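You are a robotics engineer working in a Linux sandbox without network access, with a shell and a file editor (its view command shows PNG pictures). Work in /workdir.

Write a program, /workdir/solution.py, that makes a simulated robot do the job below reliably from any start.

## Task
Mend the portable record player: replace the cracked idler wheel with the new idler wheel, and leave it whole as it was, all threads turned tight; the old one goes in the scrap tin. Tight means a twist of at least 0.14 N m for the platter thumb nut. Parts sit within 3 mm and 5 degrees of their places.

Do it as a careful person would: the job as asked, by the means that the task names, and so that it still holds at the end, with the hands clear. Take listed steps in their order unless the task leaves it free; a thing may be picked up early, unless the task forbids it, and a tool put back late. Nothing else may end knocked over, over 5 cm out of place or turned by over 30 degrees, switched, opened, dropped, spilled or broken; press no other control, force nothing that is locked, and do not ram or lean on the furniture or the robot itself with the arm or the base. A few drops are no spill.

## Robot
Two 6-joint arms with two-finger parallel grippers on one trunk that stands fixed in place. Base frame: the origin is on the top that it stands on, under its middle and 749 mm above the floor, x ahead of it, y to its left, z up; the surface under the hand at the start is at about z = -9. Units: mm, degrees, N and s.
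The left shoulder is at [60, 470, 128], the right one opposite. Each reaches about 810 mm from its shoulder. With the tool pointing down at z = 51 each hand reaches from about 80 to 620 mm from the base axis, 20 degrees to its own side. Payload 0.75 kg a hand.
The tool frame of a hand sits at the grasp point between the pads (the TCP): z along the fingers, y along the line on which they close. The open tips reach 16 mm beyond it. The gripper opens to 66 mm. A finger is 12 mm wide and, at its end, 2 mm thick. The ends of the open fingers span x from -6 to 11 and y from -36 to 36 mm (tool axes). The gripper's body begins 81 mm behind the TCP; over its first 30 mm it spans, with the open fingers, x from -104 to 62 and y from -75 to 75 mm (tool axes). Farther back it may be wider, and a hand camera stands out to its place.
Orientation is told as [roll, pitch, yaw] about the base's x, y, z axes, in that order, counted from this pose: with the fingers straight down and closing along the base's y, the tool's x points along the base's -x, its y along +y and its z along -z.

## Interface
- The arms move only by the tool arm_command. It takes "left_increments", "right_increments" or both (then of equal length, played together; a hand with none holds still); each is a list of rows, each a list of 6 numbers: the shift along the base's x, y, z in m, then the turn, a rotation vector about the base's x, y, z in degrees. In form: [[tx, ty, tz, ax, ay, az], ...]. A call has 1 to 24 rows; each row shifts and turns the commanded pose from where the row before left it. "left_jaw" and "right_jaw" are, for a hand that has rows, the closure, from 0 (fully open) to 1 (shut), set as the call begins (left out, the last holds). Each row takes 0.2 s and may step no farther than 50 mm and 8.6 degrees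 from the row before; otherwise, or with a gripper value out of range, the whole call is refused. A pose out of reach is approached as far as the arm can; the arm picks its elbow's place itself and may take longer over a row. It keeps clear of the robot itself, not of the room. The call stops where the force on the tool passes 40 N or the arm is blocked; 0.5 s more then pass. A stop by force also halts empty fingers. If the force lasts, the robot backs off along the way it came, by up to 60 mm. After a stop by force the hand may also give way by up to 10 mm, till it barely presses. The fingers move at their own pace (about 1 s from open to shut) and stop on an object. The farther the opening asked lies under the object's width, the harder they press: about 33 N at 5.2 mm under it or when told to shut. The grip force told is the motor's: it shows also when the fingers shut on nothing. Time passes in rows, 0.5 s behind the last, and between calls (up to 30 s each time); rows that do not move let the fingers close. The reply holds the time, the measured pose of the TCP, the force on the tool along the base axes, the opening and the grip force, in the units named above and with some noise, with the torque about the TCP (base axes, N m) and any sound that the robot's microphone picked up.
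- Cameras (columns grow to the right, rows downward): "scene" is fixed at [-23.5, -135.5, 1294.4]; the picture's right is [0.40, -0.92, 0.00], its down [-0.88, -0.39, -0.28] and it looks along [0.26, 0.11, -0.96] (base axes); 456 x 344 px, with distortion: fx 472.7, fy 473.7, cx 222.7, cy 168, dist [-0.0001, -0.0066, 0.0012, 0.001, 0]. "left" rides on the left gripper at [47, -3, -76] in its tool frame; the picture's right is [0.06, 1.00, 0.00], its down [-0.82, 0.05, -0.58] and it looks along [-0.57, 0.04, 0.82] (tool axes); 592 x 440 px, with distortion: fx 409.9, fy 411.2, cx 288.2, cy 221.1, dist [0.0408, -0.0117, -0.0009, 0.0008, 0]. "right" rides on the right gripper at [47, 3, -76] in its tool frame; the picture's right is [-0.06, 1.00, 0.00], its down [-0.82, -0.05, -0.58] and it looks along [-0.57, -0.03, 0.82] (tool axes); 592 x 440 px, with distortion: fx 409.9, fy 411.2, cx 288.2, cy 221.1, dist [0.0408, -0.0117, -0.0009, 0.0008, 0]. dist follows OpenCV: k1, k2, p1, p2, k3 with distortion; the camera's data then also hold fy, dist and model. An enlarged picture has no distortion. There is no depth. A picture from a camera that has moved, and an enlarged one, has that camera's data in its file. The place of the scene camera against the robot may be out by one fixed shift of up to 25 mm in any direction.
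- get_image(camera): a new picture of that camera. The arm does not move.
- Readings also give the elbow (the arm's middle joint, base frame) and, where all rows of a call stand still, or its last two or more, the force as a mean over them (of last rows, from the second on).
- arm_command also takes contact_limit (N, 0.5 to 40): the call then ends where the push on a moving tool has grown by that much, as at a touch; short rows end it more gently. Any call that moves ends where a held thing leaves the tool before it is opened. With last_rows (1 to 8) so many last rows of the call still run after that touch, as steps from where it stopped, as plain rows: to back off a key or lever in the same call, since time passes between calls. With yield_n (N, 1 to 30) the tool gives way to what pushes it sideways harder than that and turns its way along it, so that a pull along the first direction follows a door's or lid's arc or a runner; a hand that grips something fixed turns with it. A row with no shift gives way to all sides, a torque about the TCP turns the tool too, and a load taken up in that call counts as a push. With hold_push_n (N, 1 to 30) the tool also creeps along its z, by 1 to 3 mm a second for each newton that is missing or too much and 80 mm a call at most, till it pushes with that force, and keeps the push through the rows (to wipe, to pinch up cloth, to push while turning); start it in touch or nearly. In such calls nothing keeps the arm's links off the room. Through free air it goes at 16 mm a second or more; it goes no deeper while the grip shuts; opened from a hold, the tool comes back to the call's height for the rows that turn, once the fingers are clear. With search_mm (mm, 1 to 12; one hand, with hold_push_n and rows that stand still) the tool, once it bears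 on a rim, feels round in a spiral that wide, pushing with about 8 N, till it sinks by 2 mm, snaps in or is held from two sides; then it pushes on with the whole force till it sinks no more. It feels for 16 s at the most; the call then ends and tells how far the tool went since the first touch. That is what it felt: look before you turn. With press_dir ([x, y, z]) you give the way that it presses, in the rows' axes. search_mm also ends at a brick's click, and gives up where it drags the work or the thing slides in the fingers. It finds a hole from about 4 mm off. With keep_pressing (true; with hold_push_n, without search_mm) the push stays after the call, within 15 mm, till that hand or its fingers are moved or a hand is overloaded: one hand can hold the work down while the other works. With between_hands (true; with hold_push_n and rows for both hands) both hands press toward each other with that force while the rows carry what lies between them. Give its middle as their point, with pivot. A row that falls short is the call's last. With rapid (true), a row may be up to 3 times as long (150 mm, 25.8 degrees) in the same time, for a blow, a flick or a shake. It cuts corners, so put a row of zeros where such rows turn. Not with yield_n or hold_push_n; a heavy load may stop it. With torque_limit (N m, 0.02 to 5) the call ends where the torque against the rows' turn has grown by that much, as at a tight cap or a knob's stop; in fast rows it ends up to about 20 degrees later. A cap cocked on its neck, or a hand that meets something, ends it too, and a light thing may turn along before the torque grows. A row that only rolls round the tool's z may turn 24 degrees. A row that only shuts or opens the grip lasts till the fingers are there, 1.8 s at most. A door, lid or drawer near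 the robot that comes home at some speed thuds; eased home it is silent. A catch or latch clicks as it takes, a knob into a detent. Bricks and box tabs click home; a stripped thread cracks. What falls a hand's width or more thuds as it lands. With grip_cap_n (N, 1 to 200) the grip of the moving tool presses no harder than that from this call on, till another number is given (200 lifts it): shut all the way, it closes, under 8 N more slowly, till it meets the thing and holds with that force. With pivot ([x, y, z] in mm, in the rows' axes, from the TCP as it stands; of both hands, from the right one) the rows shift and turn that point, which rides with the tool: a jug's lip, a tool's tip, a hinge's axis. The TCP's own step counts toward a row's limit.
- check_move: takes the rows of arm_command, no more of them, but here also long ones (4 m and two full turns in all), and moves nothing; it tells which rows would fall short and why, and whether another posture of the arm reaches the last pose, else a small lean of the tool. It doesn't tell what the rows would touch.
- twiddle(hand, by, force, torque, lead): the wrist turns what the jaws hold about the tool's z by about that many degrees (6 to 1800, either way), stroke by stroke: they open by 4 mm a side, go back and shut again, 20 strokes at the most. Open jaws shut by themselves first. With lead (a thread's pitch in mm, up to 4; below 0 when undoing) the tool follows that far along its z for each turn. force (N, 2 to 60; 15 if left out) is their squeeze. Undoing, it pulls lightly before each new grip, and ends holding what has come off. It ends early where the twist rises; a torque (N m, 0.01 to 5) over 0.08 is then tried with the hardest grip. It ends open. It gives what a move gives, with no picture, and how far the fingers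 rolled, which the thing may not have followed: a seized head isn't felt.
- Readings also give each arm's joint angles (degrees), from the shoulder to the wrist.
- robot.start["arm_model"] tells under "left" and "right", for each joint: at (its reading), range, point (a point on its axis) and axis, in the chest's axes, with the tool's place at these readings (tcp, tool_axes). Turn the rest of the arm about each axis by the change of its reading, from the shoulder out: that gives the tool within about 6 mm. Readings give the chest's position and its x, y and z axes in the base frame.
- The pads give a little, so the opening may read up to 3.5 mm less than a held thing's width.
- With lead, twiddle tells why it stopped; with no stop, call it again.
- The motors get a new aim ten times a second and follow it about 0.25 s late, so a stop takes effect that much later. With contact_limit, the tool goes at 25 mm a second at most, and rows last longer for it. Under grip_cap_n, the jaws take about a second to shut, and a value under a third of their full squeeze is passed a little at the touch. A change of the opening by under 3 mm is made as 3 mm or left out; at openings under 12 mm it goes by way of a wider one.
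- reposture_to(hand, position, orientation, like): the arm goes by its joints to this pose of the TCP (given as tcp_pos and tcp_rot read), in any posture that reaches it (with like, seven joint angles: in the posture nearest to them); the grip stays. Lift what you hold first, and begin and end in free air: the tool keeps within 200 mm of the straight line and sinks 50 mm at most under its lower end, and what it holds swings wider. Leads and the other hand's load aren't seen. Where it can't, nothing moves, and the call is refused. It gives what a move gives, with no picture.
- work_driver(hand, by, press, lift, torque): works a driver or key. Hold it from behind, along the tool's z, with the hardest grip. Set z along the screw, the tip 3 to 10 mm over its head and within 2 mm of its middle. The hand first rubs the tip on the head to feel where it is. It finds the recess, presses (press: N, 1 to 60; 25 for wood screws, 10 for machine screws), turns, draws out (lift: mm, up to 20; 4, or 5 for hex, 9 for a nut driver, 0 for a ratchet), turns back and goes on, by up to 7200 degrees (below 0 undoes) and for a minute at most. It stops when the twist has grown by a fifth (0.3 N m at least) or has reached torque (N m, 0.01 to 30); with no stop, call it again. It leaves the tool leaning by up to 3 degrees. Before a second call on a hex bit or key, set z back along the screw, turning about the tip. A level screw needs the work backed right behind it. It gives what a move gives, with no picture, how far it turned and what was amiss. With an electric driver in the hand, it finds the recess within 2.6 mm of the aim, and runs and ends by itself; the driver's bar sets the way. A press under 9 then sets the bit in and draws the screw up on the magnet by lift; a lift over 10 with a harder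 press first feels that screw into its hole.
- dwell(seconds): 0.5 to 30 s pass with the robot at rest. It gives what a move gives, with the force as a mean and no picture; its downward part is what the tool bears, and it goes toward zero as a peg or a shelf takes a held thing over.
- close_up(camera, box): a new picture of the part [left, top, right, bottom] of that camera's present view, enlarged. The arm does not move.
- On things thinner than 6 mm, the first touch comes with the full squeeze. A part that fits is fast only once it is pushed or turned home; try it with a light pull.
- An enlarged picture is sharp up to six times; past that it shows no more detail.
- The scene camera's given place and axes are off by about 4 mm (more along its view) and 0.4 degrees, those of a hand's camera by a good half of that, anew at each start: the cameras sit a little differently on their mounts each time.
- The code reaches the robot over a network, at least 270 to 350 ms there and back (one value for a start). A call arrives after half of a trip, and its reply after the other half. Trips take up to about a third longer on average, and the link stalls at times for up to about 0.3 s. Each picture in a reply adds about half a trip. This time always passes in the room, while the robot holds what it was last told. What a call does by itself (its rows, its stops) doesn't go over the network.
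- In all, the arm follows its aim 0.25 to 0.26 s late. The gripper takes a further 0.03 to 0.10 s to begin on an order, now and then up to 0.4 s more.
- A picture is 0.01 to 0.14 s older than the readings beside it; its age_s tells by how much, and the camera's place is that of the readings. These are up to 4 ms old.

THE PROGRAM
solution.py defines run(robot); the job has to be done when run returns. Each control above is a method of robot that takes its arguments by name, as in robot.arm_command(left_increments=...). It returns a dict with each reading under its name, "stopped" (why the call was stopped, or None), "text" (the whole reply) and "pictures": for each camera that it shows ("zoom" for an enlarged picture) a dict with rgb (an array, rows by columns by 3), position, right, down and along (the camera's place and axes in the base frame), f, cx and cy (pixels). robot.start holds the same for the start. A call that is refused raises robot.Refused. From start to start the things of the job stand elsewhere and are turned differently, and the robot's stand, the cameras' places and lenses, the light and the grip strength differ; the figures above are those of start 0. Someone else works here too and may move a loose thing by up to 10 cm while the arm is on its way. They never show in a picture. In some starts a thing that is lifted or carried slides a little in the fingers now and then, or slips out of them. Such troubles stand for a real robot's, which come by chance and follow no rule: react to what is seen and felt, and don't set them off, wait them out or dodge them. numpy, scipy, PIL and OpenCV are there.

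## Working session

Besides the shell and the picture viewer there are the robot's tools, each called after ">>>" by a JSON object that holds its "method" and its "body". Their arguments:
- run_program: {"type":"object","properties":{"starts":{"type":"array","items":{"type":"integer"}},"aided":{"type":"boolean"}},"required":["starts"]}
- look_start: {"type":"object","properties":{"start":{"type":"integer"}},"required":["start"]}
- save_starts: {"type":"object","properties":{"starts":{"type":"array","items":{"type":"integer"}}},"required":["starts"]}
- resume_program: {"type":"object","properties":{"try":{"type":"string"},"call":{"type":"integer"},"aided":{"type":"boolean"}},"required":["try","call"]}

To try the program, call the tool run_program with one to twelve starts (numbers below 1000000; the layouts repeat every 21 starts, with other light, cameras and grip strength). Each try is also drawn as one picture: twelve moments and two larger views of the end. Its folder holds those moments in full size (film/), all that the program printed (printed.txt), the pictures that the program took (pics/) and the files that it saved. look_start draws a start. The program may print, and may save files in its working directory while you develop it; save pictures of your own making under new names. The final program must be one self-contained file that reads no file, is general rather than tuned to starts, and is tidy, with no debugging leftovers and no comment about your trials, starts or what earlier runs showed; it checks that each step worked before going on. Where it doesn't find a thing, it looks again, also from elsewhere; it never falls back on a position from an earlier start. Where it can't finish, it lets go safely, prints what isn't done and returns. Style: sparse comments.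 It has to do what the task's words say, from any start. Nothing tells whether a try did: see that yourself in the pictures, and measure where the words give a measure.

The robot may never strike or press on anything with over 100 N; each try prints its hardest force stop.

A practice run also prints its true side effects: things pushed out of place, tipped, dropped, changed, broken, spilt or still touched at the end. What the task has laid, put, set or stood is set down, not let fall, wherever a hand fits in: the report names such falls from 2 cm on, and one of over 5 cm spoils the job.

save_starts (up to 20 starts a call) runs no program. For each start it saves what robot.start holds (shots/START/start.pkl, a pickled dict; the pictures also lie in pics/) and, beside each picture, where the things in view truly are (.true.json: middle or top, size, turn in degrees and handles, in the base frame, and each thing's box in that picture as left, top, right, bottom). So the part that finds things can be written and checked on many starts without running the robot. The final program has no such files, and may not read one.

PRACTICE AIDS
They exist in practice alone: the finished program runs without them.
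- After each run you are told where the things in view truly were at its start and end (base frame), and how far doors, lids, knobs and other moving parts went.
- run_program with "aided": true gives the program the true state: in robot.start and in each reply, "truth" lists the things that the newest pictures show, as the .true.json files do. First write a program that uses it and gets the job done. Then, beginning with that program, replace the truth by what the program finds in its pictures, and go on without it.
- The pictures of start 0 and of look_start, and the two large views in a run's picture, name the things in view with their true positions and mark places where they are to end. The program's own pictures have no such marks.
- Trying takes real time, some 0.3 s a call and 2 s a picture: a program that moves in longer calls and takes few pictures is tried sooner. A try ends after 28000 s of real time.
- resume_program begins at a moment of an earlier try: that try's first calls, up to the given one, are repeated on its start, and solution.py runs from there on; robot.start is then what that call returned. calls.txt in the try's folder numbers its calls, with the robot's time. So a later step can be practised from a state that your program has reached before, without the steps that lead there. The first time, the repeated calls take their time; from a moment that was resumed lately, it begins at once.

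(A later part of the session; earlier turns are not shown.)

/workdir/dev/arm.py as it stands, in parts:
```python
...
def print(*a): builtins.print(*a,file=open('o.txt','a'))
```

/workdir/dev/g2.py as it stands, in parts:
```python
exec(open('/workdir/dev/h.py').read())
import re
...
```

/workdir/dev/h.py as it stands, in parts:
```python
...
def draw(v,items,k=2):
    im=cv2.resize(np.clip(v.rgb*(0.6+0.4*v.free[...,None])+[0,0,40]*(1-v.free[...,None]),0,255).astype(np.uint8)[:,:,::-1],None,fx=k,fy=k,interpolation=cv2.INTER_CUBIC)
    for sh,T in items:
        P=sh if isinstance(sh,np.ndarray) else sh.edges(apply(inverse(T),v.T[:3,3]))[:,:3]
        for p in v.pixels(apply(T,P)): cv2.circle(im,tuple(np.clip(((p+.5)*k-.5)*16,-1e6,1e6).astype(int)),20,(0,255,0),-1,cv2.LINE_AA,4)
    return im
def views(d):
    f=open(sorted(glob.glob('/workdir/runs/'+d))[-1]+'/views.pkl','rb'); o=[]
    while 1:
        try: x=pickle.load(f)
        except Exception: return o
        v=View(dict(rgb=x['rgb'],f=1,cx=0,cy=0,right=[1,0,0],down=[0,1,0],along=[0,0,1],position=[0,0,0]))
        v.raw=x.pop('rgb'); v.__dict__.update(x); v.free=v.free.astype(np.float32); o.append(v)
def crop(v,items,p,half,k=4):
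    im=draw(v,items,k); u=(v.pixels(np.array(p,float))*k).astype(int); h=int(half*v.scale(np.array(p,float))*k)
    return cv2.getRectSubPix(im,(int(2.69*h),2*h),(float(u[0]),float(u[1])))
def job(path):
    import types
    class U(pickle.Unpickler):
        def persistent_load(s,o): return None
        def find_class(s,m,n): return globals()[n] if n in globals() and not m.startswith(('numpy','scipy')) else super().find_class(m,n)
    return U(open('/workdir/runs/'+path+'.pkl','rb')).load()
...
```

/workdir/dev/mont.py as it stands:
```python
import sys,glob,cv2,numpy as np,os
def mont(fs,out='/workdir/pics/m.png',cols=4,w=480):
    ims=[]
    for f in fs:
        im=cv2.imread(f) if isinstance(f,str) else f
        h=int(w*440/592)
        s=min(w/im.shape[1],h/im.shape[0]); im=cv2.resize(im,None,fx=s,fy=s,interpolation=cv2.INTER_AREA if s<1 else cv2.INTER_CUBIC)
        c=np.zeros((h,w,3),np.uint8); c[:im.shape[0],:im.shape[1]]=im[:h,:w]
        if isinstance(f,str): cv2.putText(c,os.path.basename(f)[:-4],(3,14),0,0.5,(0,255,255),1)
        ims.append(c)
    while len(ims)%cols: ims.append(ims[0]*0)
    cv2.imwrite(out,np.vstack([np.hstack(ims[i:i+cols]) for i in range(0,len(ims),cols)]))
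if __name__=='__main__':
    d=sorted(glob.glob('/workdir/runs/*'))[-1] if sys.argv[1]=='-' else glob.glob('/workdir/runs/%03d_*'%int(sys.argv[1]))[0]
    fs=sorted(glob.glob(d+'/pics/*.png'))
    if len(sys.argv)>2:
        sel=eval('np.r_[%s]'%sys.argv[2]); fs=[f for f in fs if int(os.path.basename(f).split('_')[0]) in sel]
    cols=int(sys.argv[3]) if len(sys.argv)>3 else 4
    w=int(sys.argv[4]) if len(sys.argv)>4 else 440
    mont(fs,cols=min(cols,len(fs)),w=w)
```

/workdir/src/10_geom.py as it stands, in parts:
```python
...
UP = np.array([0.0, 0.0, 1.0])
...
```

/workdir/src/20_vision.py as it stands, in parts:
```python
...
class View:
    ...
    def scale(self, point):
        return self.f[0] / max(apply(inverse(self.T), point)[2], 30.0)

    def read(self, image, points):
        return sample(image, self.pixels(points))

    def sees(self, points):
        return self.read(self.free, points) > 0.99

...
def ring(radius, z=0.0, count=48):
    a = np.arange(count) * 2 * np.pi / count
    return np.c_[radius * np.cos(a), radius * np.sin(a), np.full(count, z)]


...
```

>>> {"method": "run_program", "body": {"starts": [127,128,129,130,131,132,133,134,135,136,137,138], "aided": true}}

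```text
start 127: the program ran to its end; ended at 1107 s after 704 calls; force stops 1, the hardest at 40 N; side effects: none; picture: runs/026_start127/film.png
truly, at the start (base frame, mm): portable record player middle [355.0, -26.0, 55.0], turned -102.0 degrees; new idler wheel middle [328.0, -267.0, 13.0], turned -87.0 degrees; turntable platter middle [370.0, 7.0, 84.0], turned -102.0 degrees; platter thumb nut middle [370.0, 7.0, 106.0], turned -102.0 degrees; phono scrap top [466.0, -296.0, 5.0], turned -86.0 degrees; scrap tin middle [466.0, -296.0, 12.0], turned -86.0 degrees; record player project board middle [371.0, -23.0, 3.0], turned -86.0 degrees; record player leaflet middle [645.0, -17.0, 124.0], turned -86.0 degrees
truly, at the end (base frame, mm): portable record player middle [355.0, -25.0, 55.0], turned -101.0 degrees; turntable platter middle [369.0, 8.0, 84.0], turned 87.0 degrees; platter thumb nut middle [369.0, 8.0, 106.0], turned -2.0 degrees; cracked idler wheel middle [470.0, -293.0, 9.0], turned 36.0 degrees; phono scrap top [466.0, -296.0, 5.0], turned -86.0 degrees; scrap tin middle [466.0, -296.0, 12.0], turned -86.0 degrees; record player project board middle [371.0, -23.0, 3.0], turned -86.0 degrees
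Trouble: dropped cracked wheel.
Trouble: the platter does not sit well in the fingers.
Trouble: dropped thumb nut.
DONE

start 128: the program ran to its end; ended at 1001 s after 643 calls; force stops 0; side effects: none; picture: runs/026_start128/film.png
truly, at the start (base frame, mm): portable record player middle [361.0, 131.0, 61.0], turned -101.0 degrees; new idler wheel middle [306.0, -227.0, 19.0], turned -90.0 degrees; turntable platter middle [376.0, 164.0, 90.0], turned -101.0 degrees; platter thumb nut middle [376.0, 164.0, 112.0], turned -101.0 degrees; phono scrap top [442.0, -265.0, 11.0], turned -89.0 degrees; record player project board middle [362.0, 14.0, 9.0], turned -89.0 degrees; scrap tin middle [442.0, -265.0, 18.0], turned -89.0 degrees; record player leaflet middle [653.0, 20.0, 130.0], turned -88.0 degrees
truly, at the end (base frame, mm): portable record player middle [361.0, 132.0, 61.0], turned -101.0 degrees; turntable platter middle [375.0, 164.0, 90.0], turned -102.0 degrees; platter thumb nut middle [375.0, 164.0, 112.0], turned 27.0 degrees; cracked idler wheel middle [447.0, -257.0, 15.0], turned -154.0 degrees; phono scrap top [442.0, -264.0, 11.0], turned -89.0 degrees; scrap tin middle [442.0, -264.0, 18.0], turned -89.0 degrees
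Trouble: dropped thumb nut.
Trouble: dropped cracked wheel.
Trouble: dropped thumb nut.
Trouble: the thumb nut does not sit well in the fingers.
DONE

start 129: the program ran to its end; ended at 1084 s after 679 calls; force stops 0; side effects: none; picture: runs/026_start129/film.png
truly, at the start (base frame, mm): portable record player middle [350.0, 43.0, 57.0], turned -93.0 degrees; new idler wheel middle [296.0, -293.0, 15.0], turned -90.0 degrees; turntable platter middle [361.0, 77.0, 86.0], turned -93.0 degrees; platter thumb nut middle [361.0, 77.0, 109.0], turned -93.0 degrees; phono scrap top [432.0, -329.0, 7.0], turned -88.0 degrees; record player project board middle [349.0, -52.0, 5.0], turned -88.0 degrees; record player leaflet middle [634.0, 32.0, 127.0], turned -87.0 degrees; scrap tin middle [432.0, -329.0, 14.0], turned -88.0 degrees
truly, at the end (base frame, mm): portable record player middle [350.0, 43.0, 57.0], turned -93.0 degrees; turntable platter middle [361.0, 77.0, 86.0], turned -88.0 degrees; platter thumb nut middle [360.0, 77.0, 109.0], turned 25.0 degrees; cracked idler wheel middle [439.0, -325.0, 11.0], turned -125.0 degrees; phono scrap top [430.0, -329.0, 7.0], turned -88.0 degrees; scrap tin middle [430.0, -329.0, 14.0], turned -88.0 degrees; record player project board middle [349.0, -51.0, 5.0], turned -88.0 degrees
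Trouble: dropped thumb nut.
Trouble: the left hand was stopped: stopped in row 8 (left hand): the held thing left the tool; the commanded pose is now the measured one.
Trouble: dropped cracked wheel.
Trouble: the right hand was stopped: stopped in row 4 (right hand): the held thing left the tool; the commanded pose is now the measured one.
Trouble: the left hand was stopped: stopped in row 8 (left hand): the held thing left the tool; the commanded pose is now the measured one.
Trouble: dropped platter.
DONE

start 130: the program ran to its end; ended at 954 s after 581 calls; force stops 0; side effects: none; picture: runs/026_start130/film.png
truly, at the start (base frame, mm): portable record player middle [342.0, 110.0, 55.0], turned -74.0 degrees; new idler wheel middle [289.0, -181.0, 13.0], turned -89.0 degrees; turntable platter middle [340.0, 145.0, 84.0], turned -74.0 degrees; platter thumb nut middle [340.0, 145.0, 107.0], turned -74.0 degrees; phono scrap top [425.0, -217.0, 5.0], turned -88.0 degrees; record player project board middle [342.0, 61.0, 3.0], turned -88.0 degrees; scrap tin middle [425.0, -217.0, 12.0], turned -88.0 degrees; record player leaflet middle [636.0, 20.0, 125.0], turned -90.0 degrees
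truly, at the end (base frame, mm): portable record player middle [342.0, 110.0, 55.0], turned -74.0 degrees; turntable platter middle [340.0, 146.0, 84.0], turned -47.0 degrees; platter thumb nut middle [340.0, 146.0, 107.0], turned -53.0 degrees; cracked idler wheel middle [429.0, -215.0, 9.0], turned -126.0 degrees; phono scrap top [426.0, -217.0, 5.0], turned -88.0 degrees; scrap tin middle [426.0, -217.0, 12.0], turned -88.0 degrees; record player project board middle [342.0, 61.0, 3.0], turned -88.0 degrees
Trouble: dropped thumb nut.
Trouble: the thumb nut does not sit well in the fingers.
Trouble: the right hand was held back.
Trouble: dropped platter.
Trouble: dropped thumb nut.
DONE

start 131: the program ran to its end; ended at 841 s after 518 calls; force stops 0; side effects: none; picture: runs/026_start131/film.png
truly, at the start (base frame, mm): portable record player middle [342.0, 78.0, 59.0], turned -77.0 degrees; new idler wheel middle [299.0, -257.0, 17.0], turned -92.0 degrees; turntable platter middle [342.0, 114.0, 88.0], turned -77.0 degrees; platter thumb nut middle [342.0, 114.0, 111.0], turned -77.0 degrees; phono scrap top [433.0, -299.0, 9.0], turned -91.0 degrees; record player project board middle [363.0, -18.0, 7.0], turned -91.0 degrees; scrap tin middle [433.0, -299.0, 16.0], turned -91.0 degrees; record player leaflet middle [633.0, -22.0, 129.0], turned -91.0 degrees
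truly, at the end (base frame, mm): portable record player middle [342.0, 78.0, 59.0], turned -77.0 degrees; turntable platter middle [342.0, 114.0, 88.0], turned -84.0 degrees; platter thumb nut middle [375.0, 151.0, 102.0], turned 20.0 degrees; cracked idler wheel middle [446.0, -294.0, 13.0], turned -136.0 degrees; phono scrap top [435.0, -298.0, 9.0], turned -91.0 degrees; scrap tin middle [435.0, -298.0, 16.0], turned -91.0 degrees
Trouble: dropped thumb nut.
Trouble: the fingers missed the thumb nut.
Trouble: dropped cracked wheel.
Trouble: dropped platter.
Trouble: the fingers missed the thumb nut.
Trouble: the fingers missed the thumb nut.
Trouble: the fingers missed the thumb nut.
FAILED screw the thumb nut on tight

start 132: the program ran to its end; ended at 1042 s after 631 calls; force stops 0; side effects: none; picture: runs/026_start132/film.png
truly, at the start (base frame, mm): portable record player middle [364.0, 41.0, 56.0], turned -87.0 degrees; new idler wheel middle [332.0, -235.0, 14.0], turned -87.0 degrees; turntable platter middle [370.0, 76.0, 85.0], turned -87.0 degrees; platter thumb nut middle [370.0, 76.0, 108.0], turned -87.0 degrees; phono scrap top [441.0, -219.0, 6.0], turned 104.0 degrees; record player project board middle [376.0, 8.0, 4.0], turned -86.0 degrees; scrap tin middle [441.0, -219.0, 13.0], turned 104.0 degrees; record player leaflet middle [651.0, 31.0, 125.0], turned -86.0 degrees
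truly, at the end (base frame, mm): portable record player middle [364.0, 41.0, 56.0], turned -87.0 degrees; turntable platter middle [371.0, 76.0, 85.0], turned -64.0 degrees; platter thumb nut middle [370.0, 76.0, 108.0], turned -156.0 degrees; cracked idler wheel middle [445.0, -217.0, 10.0], turned -104.0 degrees; phono scrap top [441.0, -219.0, 6.0], turned 104.0 degrees; scrap tin middle [441.0, -219.0, 13.0], turned 104.0 degrees
Trouble: dropped new wheel.
Trouble: dropped thumb nut.
DONE

start 133: the program ran to its end; ended at 973 s after 587 calls; force stops 0; side effects: none; picture: runs/026_start133/film.png
truly, at the start (base frame, mm): portable record player middle [314.0, 133.0, 63.0], turned -86.0 degrees; new idler wheel middle [284.0, -247.0, 21.0], turned -91.0 degrees; turntable platter middle [320.0, 169.0, 92.0], turned -86.0 degrees; platter thumb nut middle [320.0, 169.0, 115.0], turned -86.0 degrees; phono scrap top [420.0, -286.0, 13.0], turned -89.0 degrees; record player project board middle [342.0, -7.0, 11.0], turned -89.0 degrees; scrap tin middle [420.0, -286.0, 20.0], turned -89.0 degrees; record player leaflet middle [612.0, -4.0, 133.0], turned -89.0 degrees
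truly, at the end (base frame, mm): portable record player middle [314.0, 133.0, 63.0], turned -86.0 degrees; turntable platter middle [320.0, 168.0, 92.0], turned -21.0 degrees; platter thumb nut middle [319.0, 169.0, 115.0], turned 141.0 degrees; cracked idler wheel middle [423.0, -283.0, 17.0], turned 169.0 degrees; phono scrap top [420.0, -286.0, 13.0], turned -89.0 degrees; scrap tin middle [420.0, -286.0, 20.0], turned -89.0 degrees
Trouble: dropped platter.
Trouble: dropped cracked wheel.
Trouble: dropped new wheel.
Trouble: dropped platter.
Trouble: dropped thumb nut.
DONE

start 134: the program ran to its end; ended at 919 s after 552 calls; force stops 4, the hardest at 48 N; side effects: none; picture: runs/026_start134/film.png
truly, at the start (base frame, mm): portable record player middle [354.0, -10.0, 61.0], turned -112.0 degrees; new idler wheel middle [291.0, -245.0, 19.0], turned -94.0 degrees; turntable platter middle [374.0, 20.0, 90.0], turned -112.0 degrees; platter thumb nut middle [374.0, 20.0, 113.0], turned -112.0 degrees; phono scrap top [283.0, -340.0, 11.0], turned -91.0 degrees; scrap tin middle [283.0, -340.0, 18.0], turned -91.0 degrees; record player project board middle [362.0, -8.0, 9.0], turned -93.0 degrees
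truly, at the end (base frame, mm): portable record player middle [354.0, -9.0, 61.0], turned -112.0 degrees; turntable platter middle [374.0, 20.0, 90.0], turned -161.0 degrees; platter thumb nut middle [357.0, 80.0, 97.0], turned -62.0 degrees; cracked idler wheel middle [285.0, -340.0, 15.0], turned -167.0 degrees; phono scrap top [285.0, -342.0, 11.0], turned -92.0 degrees; scrap tin middle [285.0, -342.0, 18.0], turned -92.0 degrees
Trouble: dropped thumb nut.
Trouble: dropped platter.
Trouble: dropped cracked wheel.
Trouble: dropped new wheel.
Trouble: the left hand was stopped: stopped in row 5 (left hand): the force on the tool passed its limit at 41 N (the readings are from after the stop); the commanded pose is now the measured one.
Trouble: the left hand was stopped: stopped in row 10 (left hand): the force on the tool passed its limit at 45 N (the readings are from after the stop); the commanded pose is now the measured one.
Trouble: the left hand was stopped: stopped in row 3 (left hand): the force on the tool passed its limit at 48 N (the readings are from after the stop); the commanded pose is now the measured one.
Trouble: the left hand was stopped: stopped in row 3 (left hand): the force on the tool passed its limit at 42 N (the readings are from after the stop); the commanded pose is now the measured one.
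FAILED screw the thumb nut on tight

start 135: the program ran to its end; ended at 887 s after 528 calls; force stops 0; side effects: none; picture: runs/026_start135/film.png
truly, at the start (base frame, mm): portable record player middle [373.0, -91.0, 55.0], turned -84.0 degrees; new idler wheel middle [289.0, -297.0, 13.0], turned -96.0 degrees; turntable platter middle [378.0, -56.0, 84.0], turned -84.0 degrees; platter thumb nut middle [378.0, -56.0, 107.0], turned -84.0 degrees; phono scrap top [420.0, -348.0, 5.0], turned -95.0 degrees; scrap tin middle [420.0, -348.0, 12.0], turned -95.0 degrees; record player project board middle [369.0, -63.0, 3.0], turned -95.0 degrees
truly, at the end (base frame, mm): portable record player middle [373.0, -91.0, 55.0], turned -84.0 degrees; turntable platter middle [378.0, -56.0, 84.0], turned -57.0 degrees; platter thumb nut middle [378.0, -56.0, 107.0], turned -135.0 degrees; cracked idler wheel middle [426.0, -346.0, 9.0], turned -61.0 degrees; phono scrap top [421.0, -348.0, 5.0], turned -95.0 degrees; scrap tin middle [421.0, -348.0, 12.0], turned -95.0 degrees; record player project board middle [369.0, -63.0, 3.0], turned -95.0 degrees; record player leaflet middle [648.0, -132.0, 124.0], turned -95.0 degrees
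Trouble: dropped thumb nut.
Trouble: dropped cracked wheel.
Trouble: dropped platter.
DONE

start 136: the program ran to its end; ended at 740 s after 456 calls; force stops 0; side effects: none; picture: runs/026_start136/film.png
truly, at the start (base frame, mm): portable record player middle [356.0, -40.0, 54.0], turned -81.0 degrees; new idler wheel middle [314.0, -231.0, 12.0], turned -89.0 degrees; turntable platter middle [358.0, -4.0, 83.0], turned -81.0 degrees; platter thumb nut middle [358.0, -4.0, 106.0], turned -81.0 degrees; phono scrap top [451.0, -266.0, 4.0], turned -88.0 degrees; scrap tin middle [451.0, -266.0, 11.0], turned -88.0 degrees; record player project board middle [365.0, 11.0, 2.0], turned -88.0 degrees; record player leaflet middle [641.0, 43.0, 123.0], turned -88.0 degrees
truly, at the end (base frame, mm): portable record player middle [356.0, -40.0, 54.0], turned -81.0 degrees; turntable platter middle [358.0, -4.0, 83.0], turned -119.0 degrees; platter thumb nut middle [267.0, -90.0, 72.0], turned -47.0 degrees; cracked idler wheel middle [456.0, -261.0, 8.0], turned -101.0 degrees; phono scrap top [451.0, -266.0, 4.0], turned -88.0 degrees; scrap tin middle [451.0, -266.0, 11.0], turned -88.0 degrees
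Trouble: dropped thumb nut.
Trouble: dropped thumb nut.
Trouble: the thumb nut is no longer where it was.
Trouble: something lies under the thumb nut.
FAILED screw the thumb nut on tight

start 137: the program ran to its end; ended at 300 s after 163 calls; force stops 2, the hardest at 53 N; side effects: none; picture: runs/026_start137/film.png
truly, at the start (base frame, mm): portable record player middle [338.0, 71.0, 56.0], turned -66.0 degrees; new idler wheel middle [311.0, -300.0, 14.0], turned -85.0 degrees; turntable platter middle [331.0, 106.0, 85.0], turned -66.0 degrees; platter thumb nut middle [331.0, 106.0, 108.0], turned -66.0 degrees; phono scrap top [281.0, -196.0, 6.0], turned 34.0 degrees; scrap tin middle [281.0, -196.0, 13.0], turned 34.0 degrees; record player project board middle [345.0, -55.0, 4.0], turned -84.0 degrees; record player leaflet middle [620.0, 38.0, 126.0], turned -85.0 degrees
truly, at the end (base frame, mm): portable record player middle [338.0, 71.0, 56.0], turned -66.0 degrees; new idler wheel middle [311.0, -300.0, 14.0], turned -85.0 degrees; turntable platter middle [331.0, 106.0, 85.0], turned -67.0 degrees; platter thumb nut middle [317.0, 148.0, 93.0], turned -119.0 degrees; phono scrap top [281.0, -196.0, 6.0], turned 34.0 degrees; scrap tin middle [281.0, -196.0, 13.0], turned 34.0 degrees; record player project board middle [345.0, -55.0, 4.0], turned -84.0 degrees
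Trouble: dropped thumb nut.
Trouble: the left hand was stopped: stopped in row 13 (left hand): the force on the tool passed its limit at 46 N (the readings are from after the stop); the commanded pose is now the measured one.
Trouble: the left hand was stopped: stopped in row 4 (left hand): the force on the tool passed its limit at 53 N (the readings are from after the stop); the commanded pose is now the measured one.
FAILED take the thumb nut off

start 138: the program ran to its end; ended at 1135 s after 677 calls; force stops 0; side effects: none; picture: runs/026_start138/film.png
truly, at the start (base frame, mm): portable record player middle [359.0, 123.0, 55.0], turned -73.0 degrees; new idler wheel middle [299.0, -232.0, 13.0], turned -90.0 degrees; turntable platter middle [356.0, 159.0, 84.0], turned -73.0 degrees; platter thumb nut middle [356.0, 159.0, 107.0], turned -73.0 degrees; phono scrap top [434.0, -269.0, 5.0], turned -89.0 degrees; record player project board middle [354.0, 9.0, 3.0], turned -89.0 degrees; scrap tin middle [434.0, -269.0, 12.0], turned -89.0 degrees; record player leaflet middle [648.0, -46.0, 124.0], turned -90.0 degrees
truly, at the end (base frame, mm): portable record player middle [359.0, 123.0, 55.0], turned -73.0 degrees; turntable platter middle [357.0, 158.0, 84.0], turned -47.0 degrees; platter thumb nut middle [356.0, 159.0, 107.0], turned 112.0 degrees; cracked idler wheel middle [438.0, -267.0, 9.0], turned 149.0 degrees; phono scrap top [435.0, -269.0, 5.0], turned -89.0 degrees; scrap tin middle [435.0, -269.0, 12.0], turned -89.0 degrees
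Trouble: dropped thumb nut.
Trouble: the left hand was stopped: stopped in row 9 (left hand): the held thing left the tool; the commanded pose is now the measured one.
Trouble: the left hand was stopped: stopped in row 6 (left hand): the held thing left the tool; the commanded pose is now the measured one.
Trouble: dropped cracked wheel.
Trouble: dropped new wheel.
Trouble: the right hand was stopped: out of reach.
Trouble: dropped thumb nut.
DONE
```

```bash
cd /workdir && grep -H "DROP" runs/026_*/o.txt | sed 's/runs.026_start//; s/.o.txt:  !! DROP stopped//' | paste -sd' ' | fold -w 200; cat > dev/after.sh <<'E'
#!/bin/sh
# usage: after.sh RUN PATTERN NTH LINES : trace without the single moves
awk -v pat="$2" -v n=$3 '$0~pat{c++} c>=n' /workdir/runs/$1/o.txt | grep -v "^[0-9]* [lr] [0-9]" | head -$4 | cut -c1-150
E
sh dev/after.sh 026_start131 DROP 1 42; echo ......; sh dev/after.sh 026_start131 "screw the thumb" 1 30
```

```text
127 cracked wheel [178. 101. 124.] 127 thumb nut [-71. -93.  68.] 128 thumb nut [ -4.  -4. 121.] 128 cracked wheel [ -6. -60.  92.] 128 thumb nut [-54. -75. 122.] 129 thumb nut [ -2.  -0. 118.] 129 cr
acked wheel [-29. -47.  70.] 129 platter [-207.  -24.  121.] 130 thumb nut [ -5.  -5. 122.] 130 platter [-141.  -11.  125.] 130 thumb nut [-78. -96. 119.] 131 thumb nut [ -0.   2. 123.] 131 cracked wh
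eel [-30. -46.  69.] 131 platter [-215.    9.   73.] 132 new wheel [114. -47. 110.] 132 thumb nut [-44. -60. 122.] 133 platter [-145.  -10.  124.] 133 cracked wheel [ 29. -71.  93.] 133 new wheel [275
. -64. 110.] 133 platter [-203.  -21.   72.] 133 thumb nut [-74. -96. 121.] 134 thumb nut [ -6.  -5. 120.] 134 platter [ 0. -1. 92.] 134 cracked wheel [200.  18. 122.] 134 new wheel [276.  32.  27.] 1
35 thumb nut [ 10. -10. 120.] 135 cracked wheel [ 25. -36. 117.] 135 platter [-180.   -9.  119.] 136 thumb nut [  3.  -4. 124.] 136 thumb nut [ 54. -56. 122.] 137 thumb nut [ -0.  -1. 124.] 138 thumb 
nut [  2.   0. 130.] 138 cracked wheel [-30. -47.  68.] 138 new wheel [ 367. -150.  111.] 138 thumb nut [-36. -48. 121.]
  !! DROP stopped thumb nut [ -0.   2. 123.]
< TROUBLE unscrew dropped thumb nut
> recover
115 look left
> locate thumb nut
123 look left
     fit NUT [348.8 110.1  89.8] d [ 7.6 -4.7  0. ] tilt 0.0 share 0.10
     fit NUT [348.1 115.9 102.4] d [ 6.9  1.  12.6] tilt 13.5 share 0.37
     fit NUT [350.2 107.8  89.8] d [-1.8 -3.2  0. ] tilt 0.0 share 0.13
     fit NUT [342.8 115.9 108.5] d [-9.2  4.9 18.7] tilt 18.8 share 0.32
     fit NUT [ 499.3 -148.1    5.3] d [ 0.3 -1.1 -0. ] tilt 0.0 share 0.23
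     fit NUT [ 499.5 -147.3    5.1] d [ 0.5 -0.3 -0.2] tilt 5.3 share 0.28
     fit NUT [366.4 107.5  89.8] d [ 2.4  5.5 -0. ] tilt 0.0 share 0.15
     fit NUT [364.8  99.9  86.3] d [ 0.8 -2.1 -3.6] tilt 18.0 share 0.23
     fit NUT [301.3 114.9  89.8] d [ 0.3  3.9 -0. ] tilt 0.0 share 0.07
     fit NUT [299.6 111.6  75.7] d [ -1.4   0.6 -14.1] tilt 8.6 share 0.22
     fit NUT [348.7 117.7 113.9] d [-3.4  4.4  7.8] tilt 36.4 share 0.35
     fit NUT [342.  116.3 111.5] d [-3.3  3.   7.9] tilt 22.3 share 0.25
125 look left
     fit NUT [348.  114.1  89.8] d [ 6.9 -0.7 -0. ] tilt 0.0 share 0.32
     fit NUT [347.6 113.9  89.6] d [ 6.4 -1.  -0.2] tilt 2.9 share 0.37
     fit NUT [353.2 108.3  89.8] d [-1.8  0.3 -0. ] tilt 0.0 share 0.43
     fit NUT [352.9 112.5  96.8] d [-2.1  4.5  6.9] tilt 20.1 share 0.72
     fit NUT [301.8 107.3  89.8] d [ 0.8  2.3 -0. ] tilt 0.0 share 0.23
     fit NUT [302.4 104.8  86.2] d [ 1.4 -0.2 -3.6] tilt 1.1 share 0.23
     fit NUT [341.8  99.5  89.8] d [-1.2  0.5 -0. ] tilt 0.0 share 0.30
     fit NUT [341.8 100.1  89.6] d [-1.2  1.1 -0.3] tilt 11.0 share 0.33
     fit NUT [360.6  96.8  89.8] d [2.6 3.8 0. ] tilt 0.0 share 0.18
     fit NUT [359.9  97.3  90.6] d [1.9 4.3 0.7] tilt 12.9 share 0.27
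     fit NUT [344.3 113.  104.8] d [-4.4  4.7  9.6] tilt 35.6 share 0.97
127 look left
     fit NUT [340.3 116.6 112.5] d [-4.   3.7  7.8] tilt 39.3 share 0.80
  located thumb nut [340.3 116.6 107.2] tilt 39.3 true [349.0, 118.0, 117.0] 41
> unscrew
130 look left
     fit NUT [340.5 116.8 113. ] d [0.2 0.2 0.5] tilt 39.9 share 0.78
< TROUBLE unscrew the fingers missed the thumb nut
> recover
150 look left
> locate thumb nut
157 look left
     fit NUT [338.8 110.5 108.4] d [-1.7 -6.3 -4.7] tilt 39.1 share 0.13
......
===== screw the thumb nut on tight
> locate thumb nut left
454 look right
     fit NUT [ 435.2 -294.4   11.6] d [-0.4 -0.6  0. ] tilt 0.0 share 0.55
  located thumb nut [ 435.2 -294.4    6.2] tilt 0.0 true [375.0, 151.0, 102.0] 85
> pick thumb nut right 0
457 look right
     fit NUT [ 435.3 -294.1   11.6] d [0.1 0.3 0. ] tilt 0.0 share 0.58
< TROUBLE pick the fingers missed the thumb nut
> recover
469 look right
> locate thumb nut left
475 look right
     fit NUT [ 435.9 -293.6   11.6] d [0.5 0.6 0. ] tilt 0.0 share 0.57
  located thumb nut [ 435.9 -293.6    6.2] tilt 0.0 true [375.0, 151.0, 102.0] 85
> pick thumb nut right 0
478 look right
     fit NUT [ 435.9 -293.3   11.6] d [0.1 0.3 0. ] tilt 0.0 share 0.60
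< TROUBLE pick the fingers missed the thumb nut
> recover
490 look right
> locate thumb nut left
496 look right
     fit NUT [ 437.  -293.7   11.6] d [ 1.1 -0.4  0. ] tilt 0.0 share 0.58
  located thumb nut [ 437.  -293.7    6.2] tilt 0.0 true [375.0, 151.0, 102.0] 85
> pick thumb nut right 0
499 look right
     fit NUT [ 437.2 -293.5   11.6] d [0.2 0.2 0. ] tilt 0.0 share 0.58
< TROUBLE pick the fingers missed the thumb nut
> recover
```

```bash
cd /workdir && for r in 131 134 136 137 128 130; do echo "## $r"; grep -E "DROP stopped thumb|located thumb|< TROUBLE|^=====.*thumb|hold thumb" runs/026_start$r/o.txt | cut -c1-130; done
cat > dev/vw.py <<'E'
exec(open('/workdir/dev/h.py').read())
ims=[]
for a in sys.argv[1:]:
    r,ns=a.split(':'); ns=list(map(int,ns.split(',')))
    for v in views(r):
        if v.n in ns: im=draw(v,[],1); cv2.putText(im,'%s %d'%(r[-3:],v.n),(5,20),0,.7,(255,255,255),2); ims.append(im)
mont(ims,cols=3,w=480)
E
```

```text
## 131
===== take the thumb nut off
  located thumb nut [338.  114.9  99. ] tilt 0.0 true [342.0, 114.0, 111.0] 0
  !! DROP stopped thumb nut [ -0.   2. 123.]
< TROUBLE unscrew dropped thumb nut
  located thumb nut [340.3 116.6 107.2] tilt 39.3 true [349.0, 118.0, 117.0] 41
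< TROUBLE unscrew the fingers missed the thumb nut
  located thumb nut [ 298.3 -252.1   11.4] tilt 40.7 true [384.0, 105.0, 96.0] 180
  located thumb nut [ 298.  -252.1   12.9] tilt 40.3 true [384.0, 105.0, 96.0] 180
< TROUBLE pick dropped cracked wheel
  located thumb nut [ 435.9 -293.7    6.2] tilt 3.9 true [357.0, 333.0, 29.0] 180
  located thumb nut [ 435.6 -293.8    6.2] tilt 0.0 true [323.0, 375.0, 34.0] 85
===== screw the thumb nut on tight
  located thumb nut [ 435.2 -294.4    6.2] tilt 0.0 true [375.0, 151.0, 102.0] 85
< TROUBLE pick the fingers missed the thumb nut
  located thumb nut [ 435.9 -293.6    6.2] tilt 0.0 true [375.0, 151.0, 102.0] 85
< TROUBLE pick the fingers missed the thumb nut
  located thumb nut [ 437.  -293.7    6.2] tilt 0.0 true [375.0, 151.0, 102.0] 85
< TROUBLE pick the fingers missed the thumb nut
## 134
===== take the thumb nut off
  located thumb nut [377.2  15.9  99. ] tilt 0.0 true [374.0, 20.0, 113.0] 0
  !! DROP stopped thumb nut [ -6.  -5. 120.]
  located thumb nut [ 294.  -246.1   -4.5] tilt 18.2 true [357.0, 80.0, 97.0] 179
  located thumb nut [ 293.2 -246.3   -3. ] tilt 20.6 true [357.0, 80.0, 97.0] 179
< TROUBLE pick dropped platter
  located thumb nut [385. -25. -36.] tilt 74.6 true [387.0, 269.0, 30.0] 180
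< TROUBLE pick the left hand was stopped: stopped in row 5 (left hand): the force on the tool passed its limit at 41 N (the readin
  located thumb nut [386.  200.1 -14.8] tilt 78.5 true [387.0, 269.0, 30.0] 180
===== screw the thumb nut on tight
< TROUBLE locate the left hand was stopped: stopped in row 10 (left hand): the force on the tool passed its limit at 45 N (the rea
< TROUBLE locate the left hand was stopped: stopped in row 3 (left hand): the force on the tool passed its limit at 48 N (the read
< TROUBLE locate the left hand was stopped: stopped in row 3 (left hand): the force on the tool passed its limit at 42 N (the read
## 136
===== take the thumb nut off
  located thumb nut [350.6  -0.9  99. ] tilt 0.0 true [358.0, -4.0, 106.0] 0
  !! DROP stopped thumb nut [  3.  -4. 124.]
  located thumb nut [344.7  -4.7 106.4] tilt 36.1 true [349.0, -9.0, 110.0] 36
  located thumb nut [344.2  -4.7 107.1] tilt 36.0 true [349.0, -9.0, 110.0] 36
< hold thumb nut [ 0.1 -0.7 19.7] [3.3 5.8] lean 0 true tilt 36
< hold thumb nut [-0.2 -0.7 20.5] [2.3 5.2] lean 0 true tilt 7
  located thumb nut [273.1 -94.6  66.4] tilt 0.0 true [281.0, -97.0, 72.0] 0
===== screw the thumb nut on tight
  located thumb nut [273.2 -94.8  66.4] tilt 0.0 true [281.0, -97.0, 72.0] 0
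< hold thumb nut [ 1.2  0.4 19. ] [-1.6 -1. ] lean 0 true tilt 0
  !! DROP stopped thumb nut [ 54. -56. 122.]
< TROUBLE start_nut dropped thumb nut
  located thumb nut [290.  -65.8  70.1] tilt 39.5 true [299.0, -68.0, 77.0] 85
< TROUBLE pick the thumb nut is no longer where it was
  located thumb nut [290.2 -65.5  71.8] tilt 29.6 true [299.0, -68.0, 77.0] 85
< hold thumb nut [ 4.7  0.4 20.6] [-33.8   5.6] lean 20 true tilt 85
< hold thumb nut [ 4.7  0.4 20.9] [-34.    5.3] lean 20 true tilt 131
< TROUBLE set_down something lies under the thumb nut
< hold thumb nut [ 4.7  0.5 20.8] [-34.2   5.2] lean 20 true tilt 132
## 137
===== take the thumb nut off
  located thumb nut [334.6 109.   99. ] tilt 0.0 true [331.0, 106.0, 108.0] 0
  !! DROP stopped thumb nut [ -0.  -1. 124.]
< TROUBLE unscrew dropped thumb nut
< TROUBLE locate the left hand was stopped: stopped in row 13 (left hand): the force on the tool passed its limit at 46 N (the rea
< TROUBLE locate the left hand was stopped: stopped in row 4 (left hand): the force on the tool passed its limit at 53 N (the read
## 128
===== take the thumb nut off
  located thumb nut [373.3 162.7  99. ] tilt 0.0 true [376.0, 164.0, 112.0] 0
  !! DROP stopped thumb nut [ -4.  -4. 121.]
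  located thumb nut [369.6 170.1 102.8] tilt 18.5 true [370.0, 173.0, 118.0] 38
  located thumb nut [369.3 170.  102.2] tilt 16.6 true [370.0, 173.0, 118.0] 38
< hold thumb nut [-4.3  0.1 23.9] [ 8.5 -1.3] lean 0 true tilt 37
< hold thumb nut [-4.4  0.  24.1] [ 8.4 -1.3] lean 0 true tilt 13
< TROUBLE set_down dropped cracked wheel
< TROUBLE prepare dropped cracked wheel
  located thumb nut [296.1 254.1  64.8] tilt 0.0 true [298.0, 256.0, 79.0] 0
===== screw the thumb nut on tight
  located thumb nut [296.  254.4  64.8] tilt 0.0 true [298.0, 256.0, 79.0] 0
< hold thumb nut [ 0.1 -0.1 19.2] [-1.7  0.3] lean 0 true tilt 0
  !! DROP stopped thumb nut [-54. -75. 122.]
< TROUBLE start_nut dropped thumb nut
  located thumb nut [320.2 239.7  78. ] tilt 81.6 true [321.0, 248.0, 84.0] 85
< TROUBLE see_hold the thumb nut does not sit well in the fingers
< TROUBLE pick the thumb nut does not sit well in the fingers
< hold thumb nut [-0.2 -0.2 20.6] [2.  1.5] lean 0 true tilt 2
  located thumb nut [300.8 255.9  65.9] tilt 0.0 true [303.0, 257.0, 79.0] 0
< hold thumb nut [ 0.6 -0.  18.8] [-1.8  0.2] lean 0 true tilt 0
< hold thumb nut [ 0.6 -0.  18.8] [-2.7  0.1] lean 0 true tilt 0
< hold thumb nut [ 0.6 -0.  18.8] [-2.5 -0.1] lean 0 true tilt 1
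## 130
===== take the thumb nut off
  located thumb nut [347.  142.5  99. ] tilt 0.0 true [340.0, 145.0, 107.0] 0
  !! DROP stopped thumb nut [ -5.  -5. 122.]
  located thumb nut [339.7 146.4  98.2] tilt 3.1 true [331.0, 152.0, 112.0] 34
  located thumb nut [336.9 147.1 104.9] tilt 16.7 true [331.0, 152.0, 112.0] 34
< TROUBLE see_hold the thumb nut does not sit well in the fingers
< TROUBLE pick the thumb nut does not sit well in the fingers
< hold thumb nut [-3.   0.3 22.4] [7.6 0.6] lean 0 true tilt 9
  located thumb nut [237.4 190.   65.4] tilt 0.5 true [230.0, 192.0, 73.0] 0
  located thumb nut [237.5 190.1  65.4] tilt 0.0 true [230.0, 192.0, 73.0] 0
< TROUBLE pick the right hand was held back
  located thumb nut [237.2 189.7  65.4] tilt 0.0 true [230.0, 192.0, 73.0] 0
  located thumb nut [237.3 189.5  65.4] tilt 0.0 true [230.0, 192.0, 73.0] 0
===== screw the thumb nut on tight
  located thumb nut [237.  189.5  65.4] tilt 0.0 true [230.0, 192.0, 73.0] 0
< hold thumb nut [ 1.2 -0.  18.7] [-1.8  0.3] lean 0 true tilt 0
  !! DROP stopped thumb nut [-78. -96. 119.]
< TROUBLE start_nut dropped thumb nut
  located thumb nut [237.1 194.7  65. ] tilt 0.0 true [230.0, 197.0, 73.0] 0
< hold thumb nut [-0.  -0.1 18.5] [-1.6 -0.1] lean 0 true tilt 0
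< hold thumb nut [ 0.1 -0.1 18.4] [-2.1 -0.1] lean 0 true tilt 0
```

```bash
cd /workdir && cat > dev/g3.py <<'E'
exec(open('/workdir/dev/h.py').read())
# all views in which the nut lies tilted, with the true place brought into the program's frame
out=[];ims=[]
for d in sorted(sum([glob.glob('/workdir/runs/'+g) for g in sys.argv[1:]],[])):
    d=os.path.basename(d); w=job(d+'/k1'); V=views(d)
    t0=[v.truth['platter thumb nut'] for v in V if 'platter thumb nut' in v.truth][0]
    off=w.scene.nut.place+UP*7-t0['centre']
    for v in V:
        t=v.truth.get('platter thumb nut')
        if t and t.get('tilt',0)>15:
            P=np.array(t['centre'])+off
            if v.sees(P+ring(10)).mean()>.8:
                out.append((d,v.n,P,t['tilt']))
                if v.scale(P)>2.0:
                    im=crop(v,[],P,26,2); im=cv2.resize(im,(296,220)); cv2.putText(im,'%s %d t%d'%(d[-3:],v.n,t['tilt']),(5,20),0,.6,(255,255,255),2); ims.append(im)
pickle.dump(out,open('/workdir/dev/g3.pkl','wb')); print(len(out),len(ims)); mont(ims[:30],cols=6,w=250)
E
python3 dev/g3.py '026_*'; grep -h -B4 "left the tool" runs/026_start1{29,38}/o.txt | grep -E "hold|!!" | cut -c1-100
```

```text
84 46
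  !! 158 stopped in row 8 (left hand): the held thing left the tool; the commanded pose is now the m
> see_hold 0.2 0.5
< hold cracked wheel [ 2.9  0.2 18.7] [-27.7  -0.8] lean 30 true tilt 1
  !! 281 stopped in row 4 (right hand): the held thing left the tool; the commanded pose is now the 
> see_hold 0.2 0.5
< hold platter [ 3.8  0.2 34. ] [-2.   0.1] lean 0 true tilt 0
  !! 413 stopped in row 8 (left hand): the held thing left the tool; the commanded pose is now the m
  !! 162 stopped in row 9 (left hand): the held thing left the tool; the commanded pose is now the m
< hold platter [ 3.4  0.1 34.9] [-0.8  0.3] lean 0 true tilt 0
  !! 228 stopped in row 6 (left hand): the held thing left the tool; the commanded pose is now the m
```

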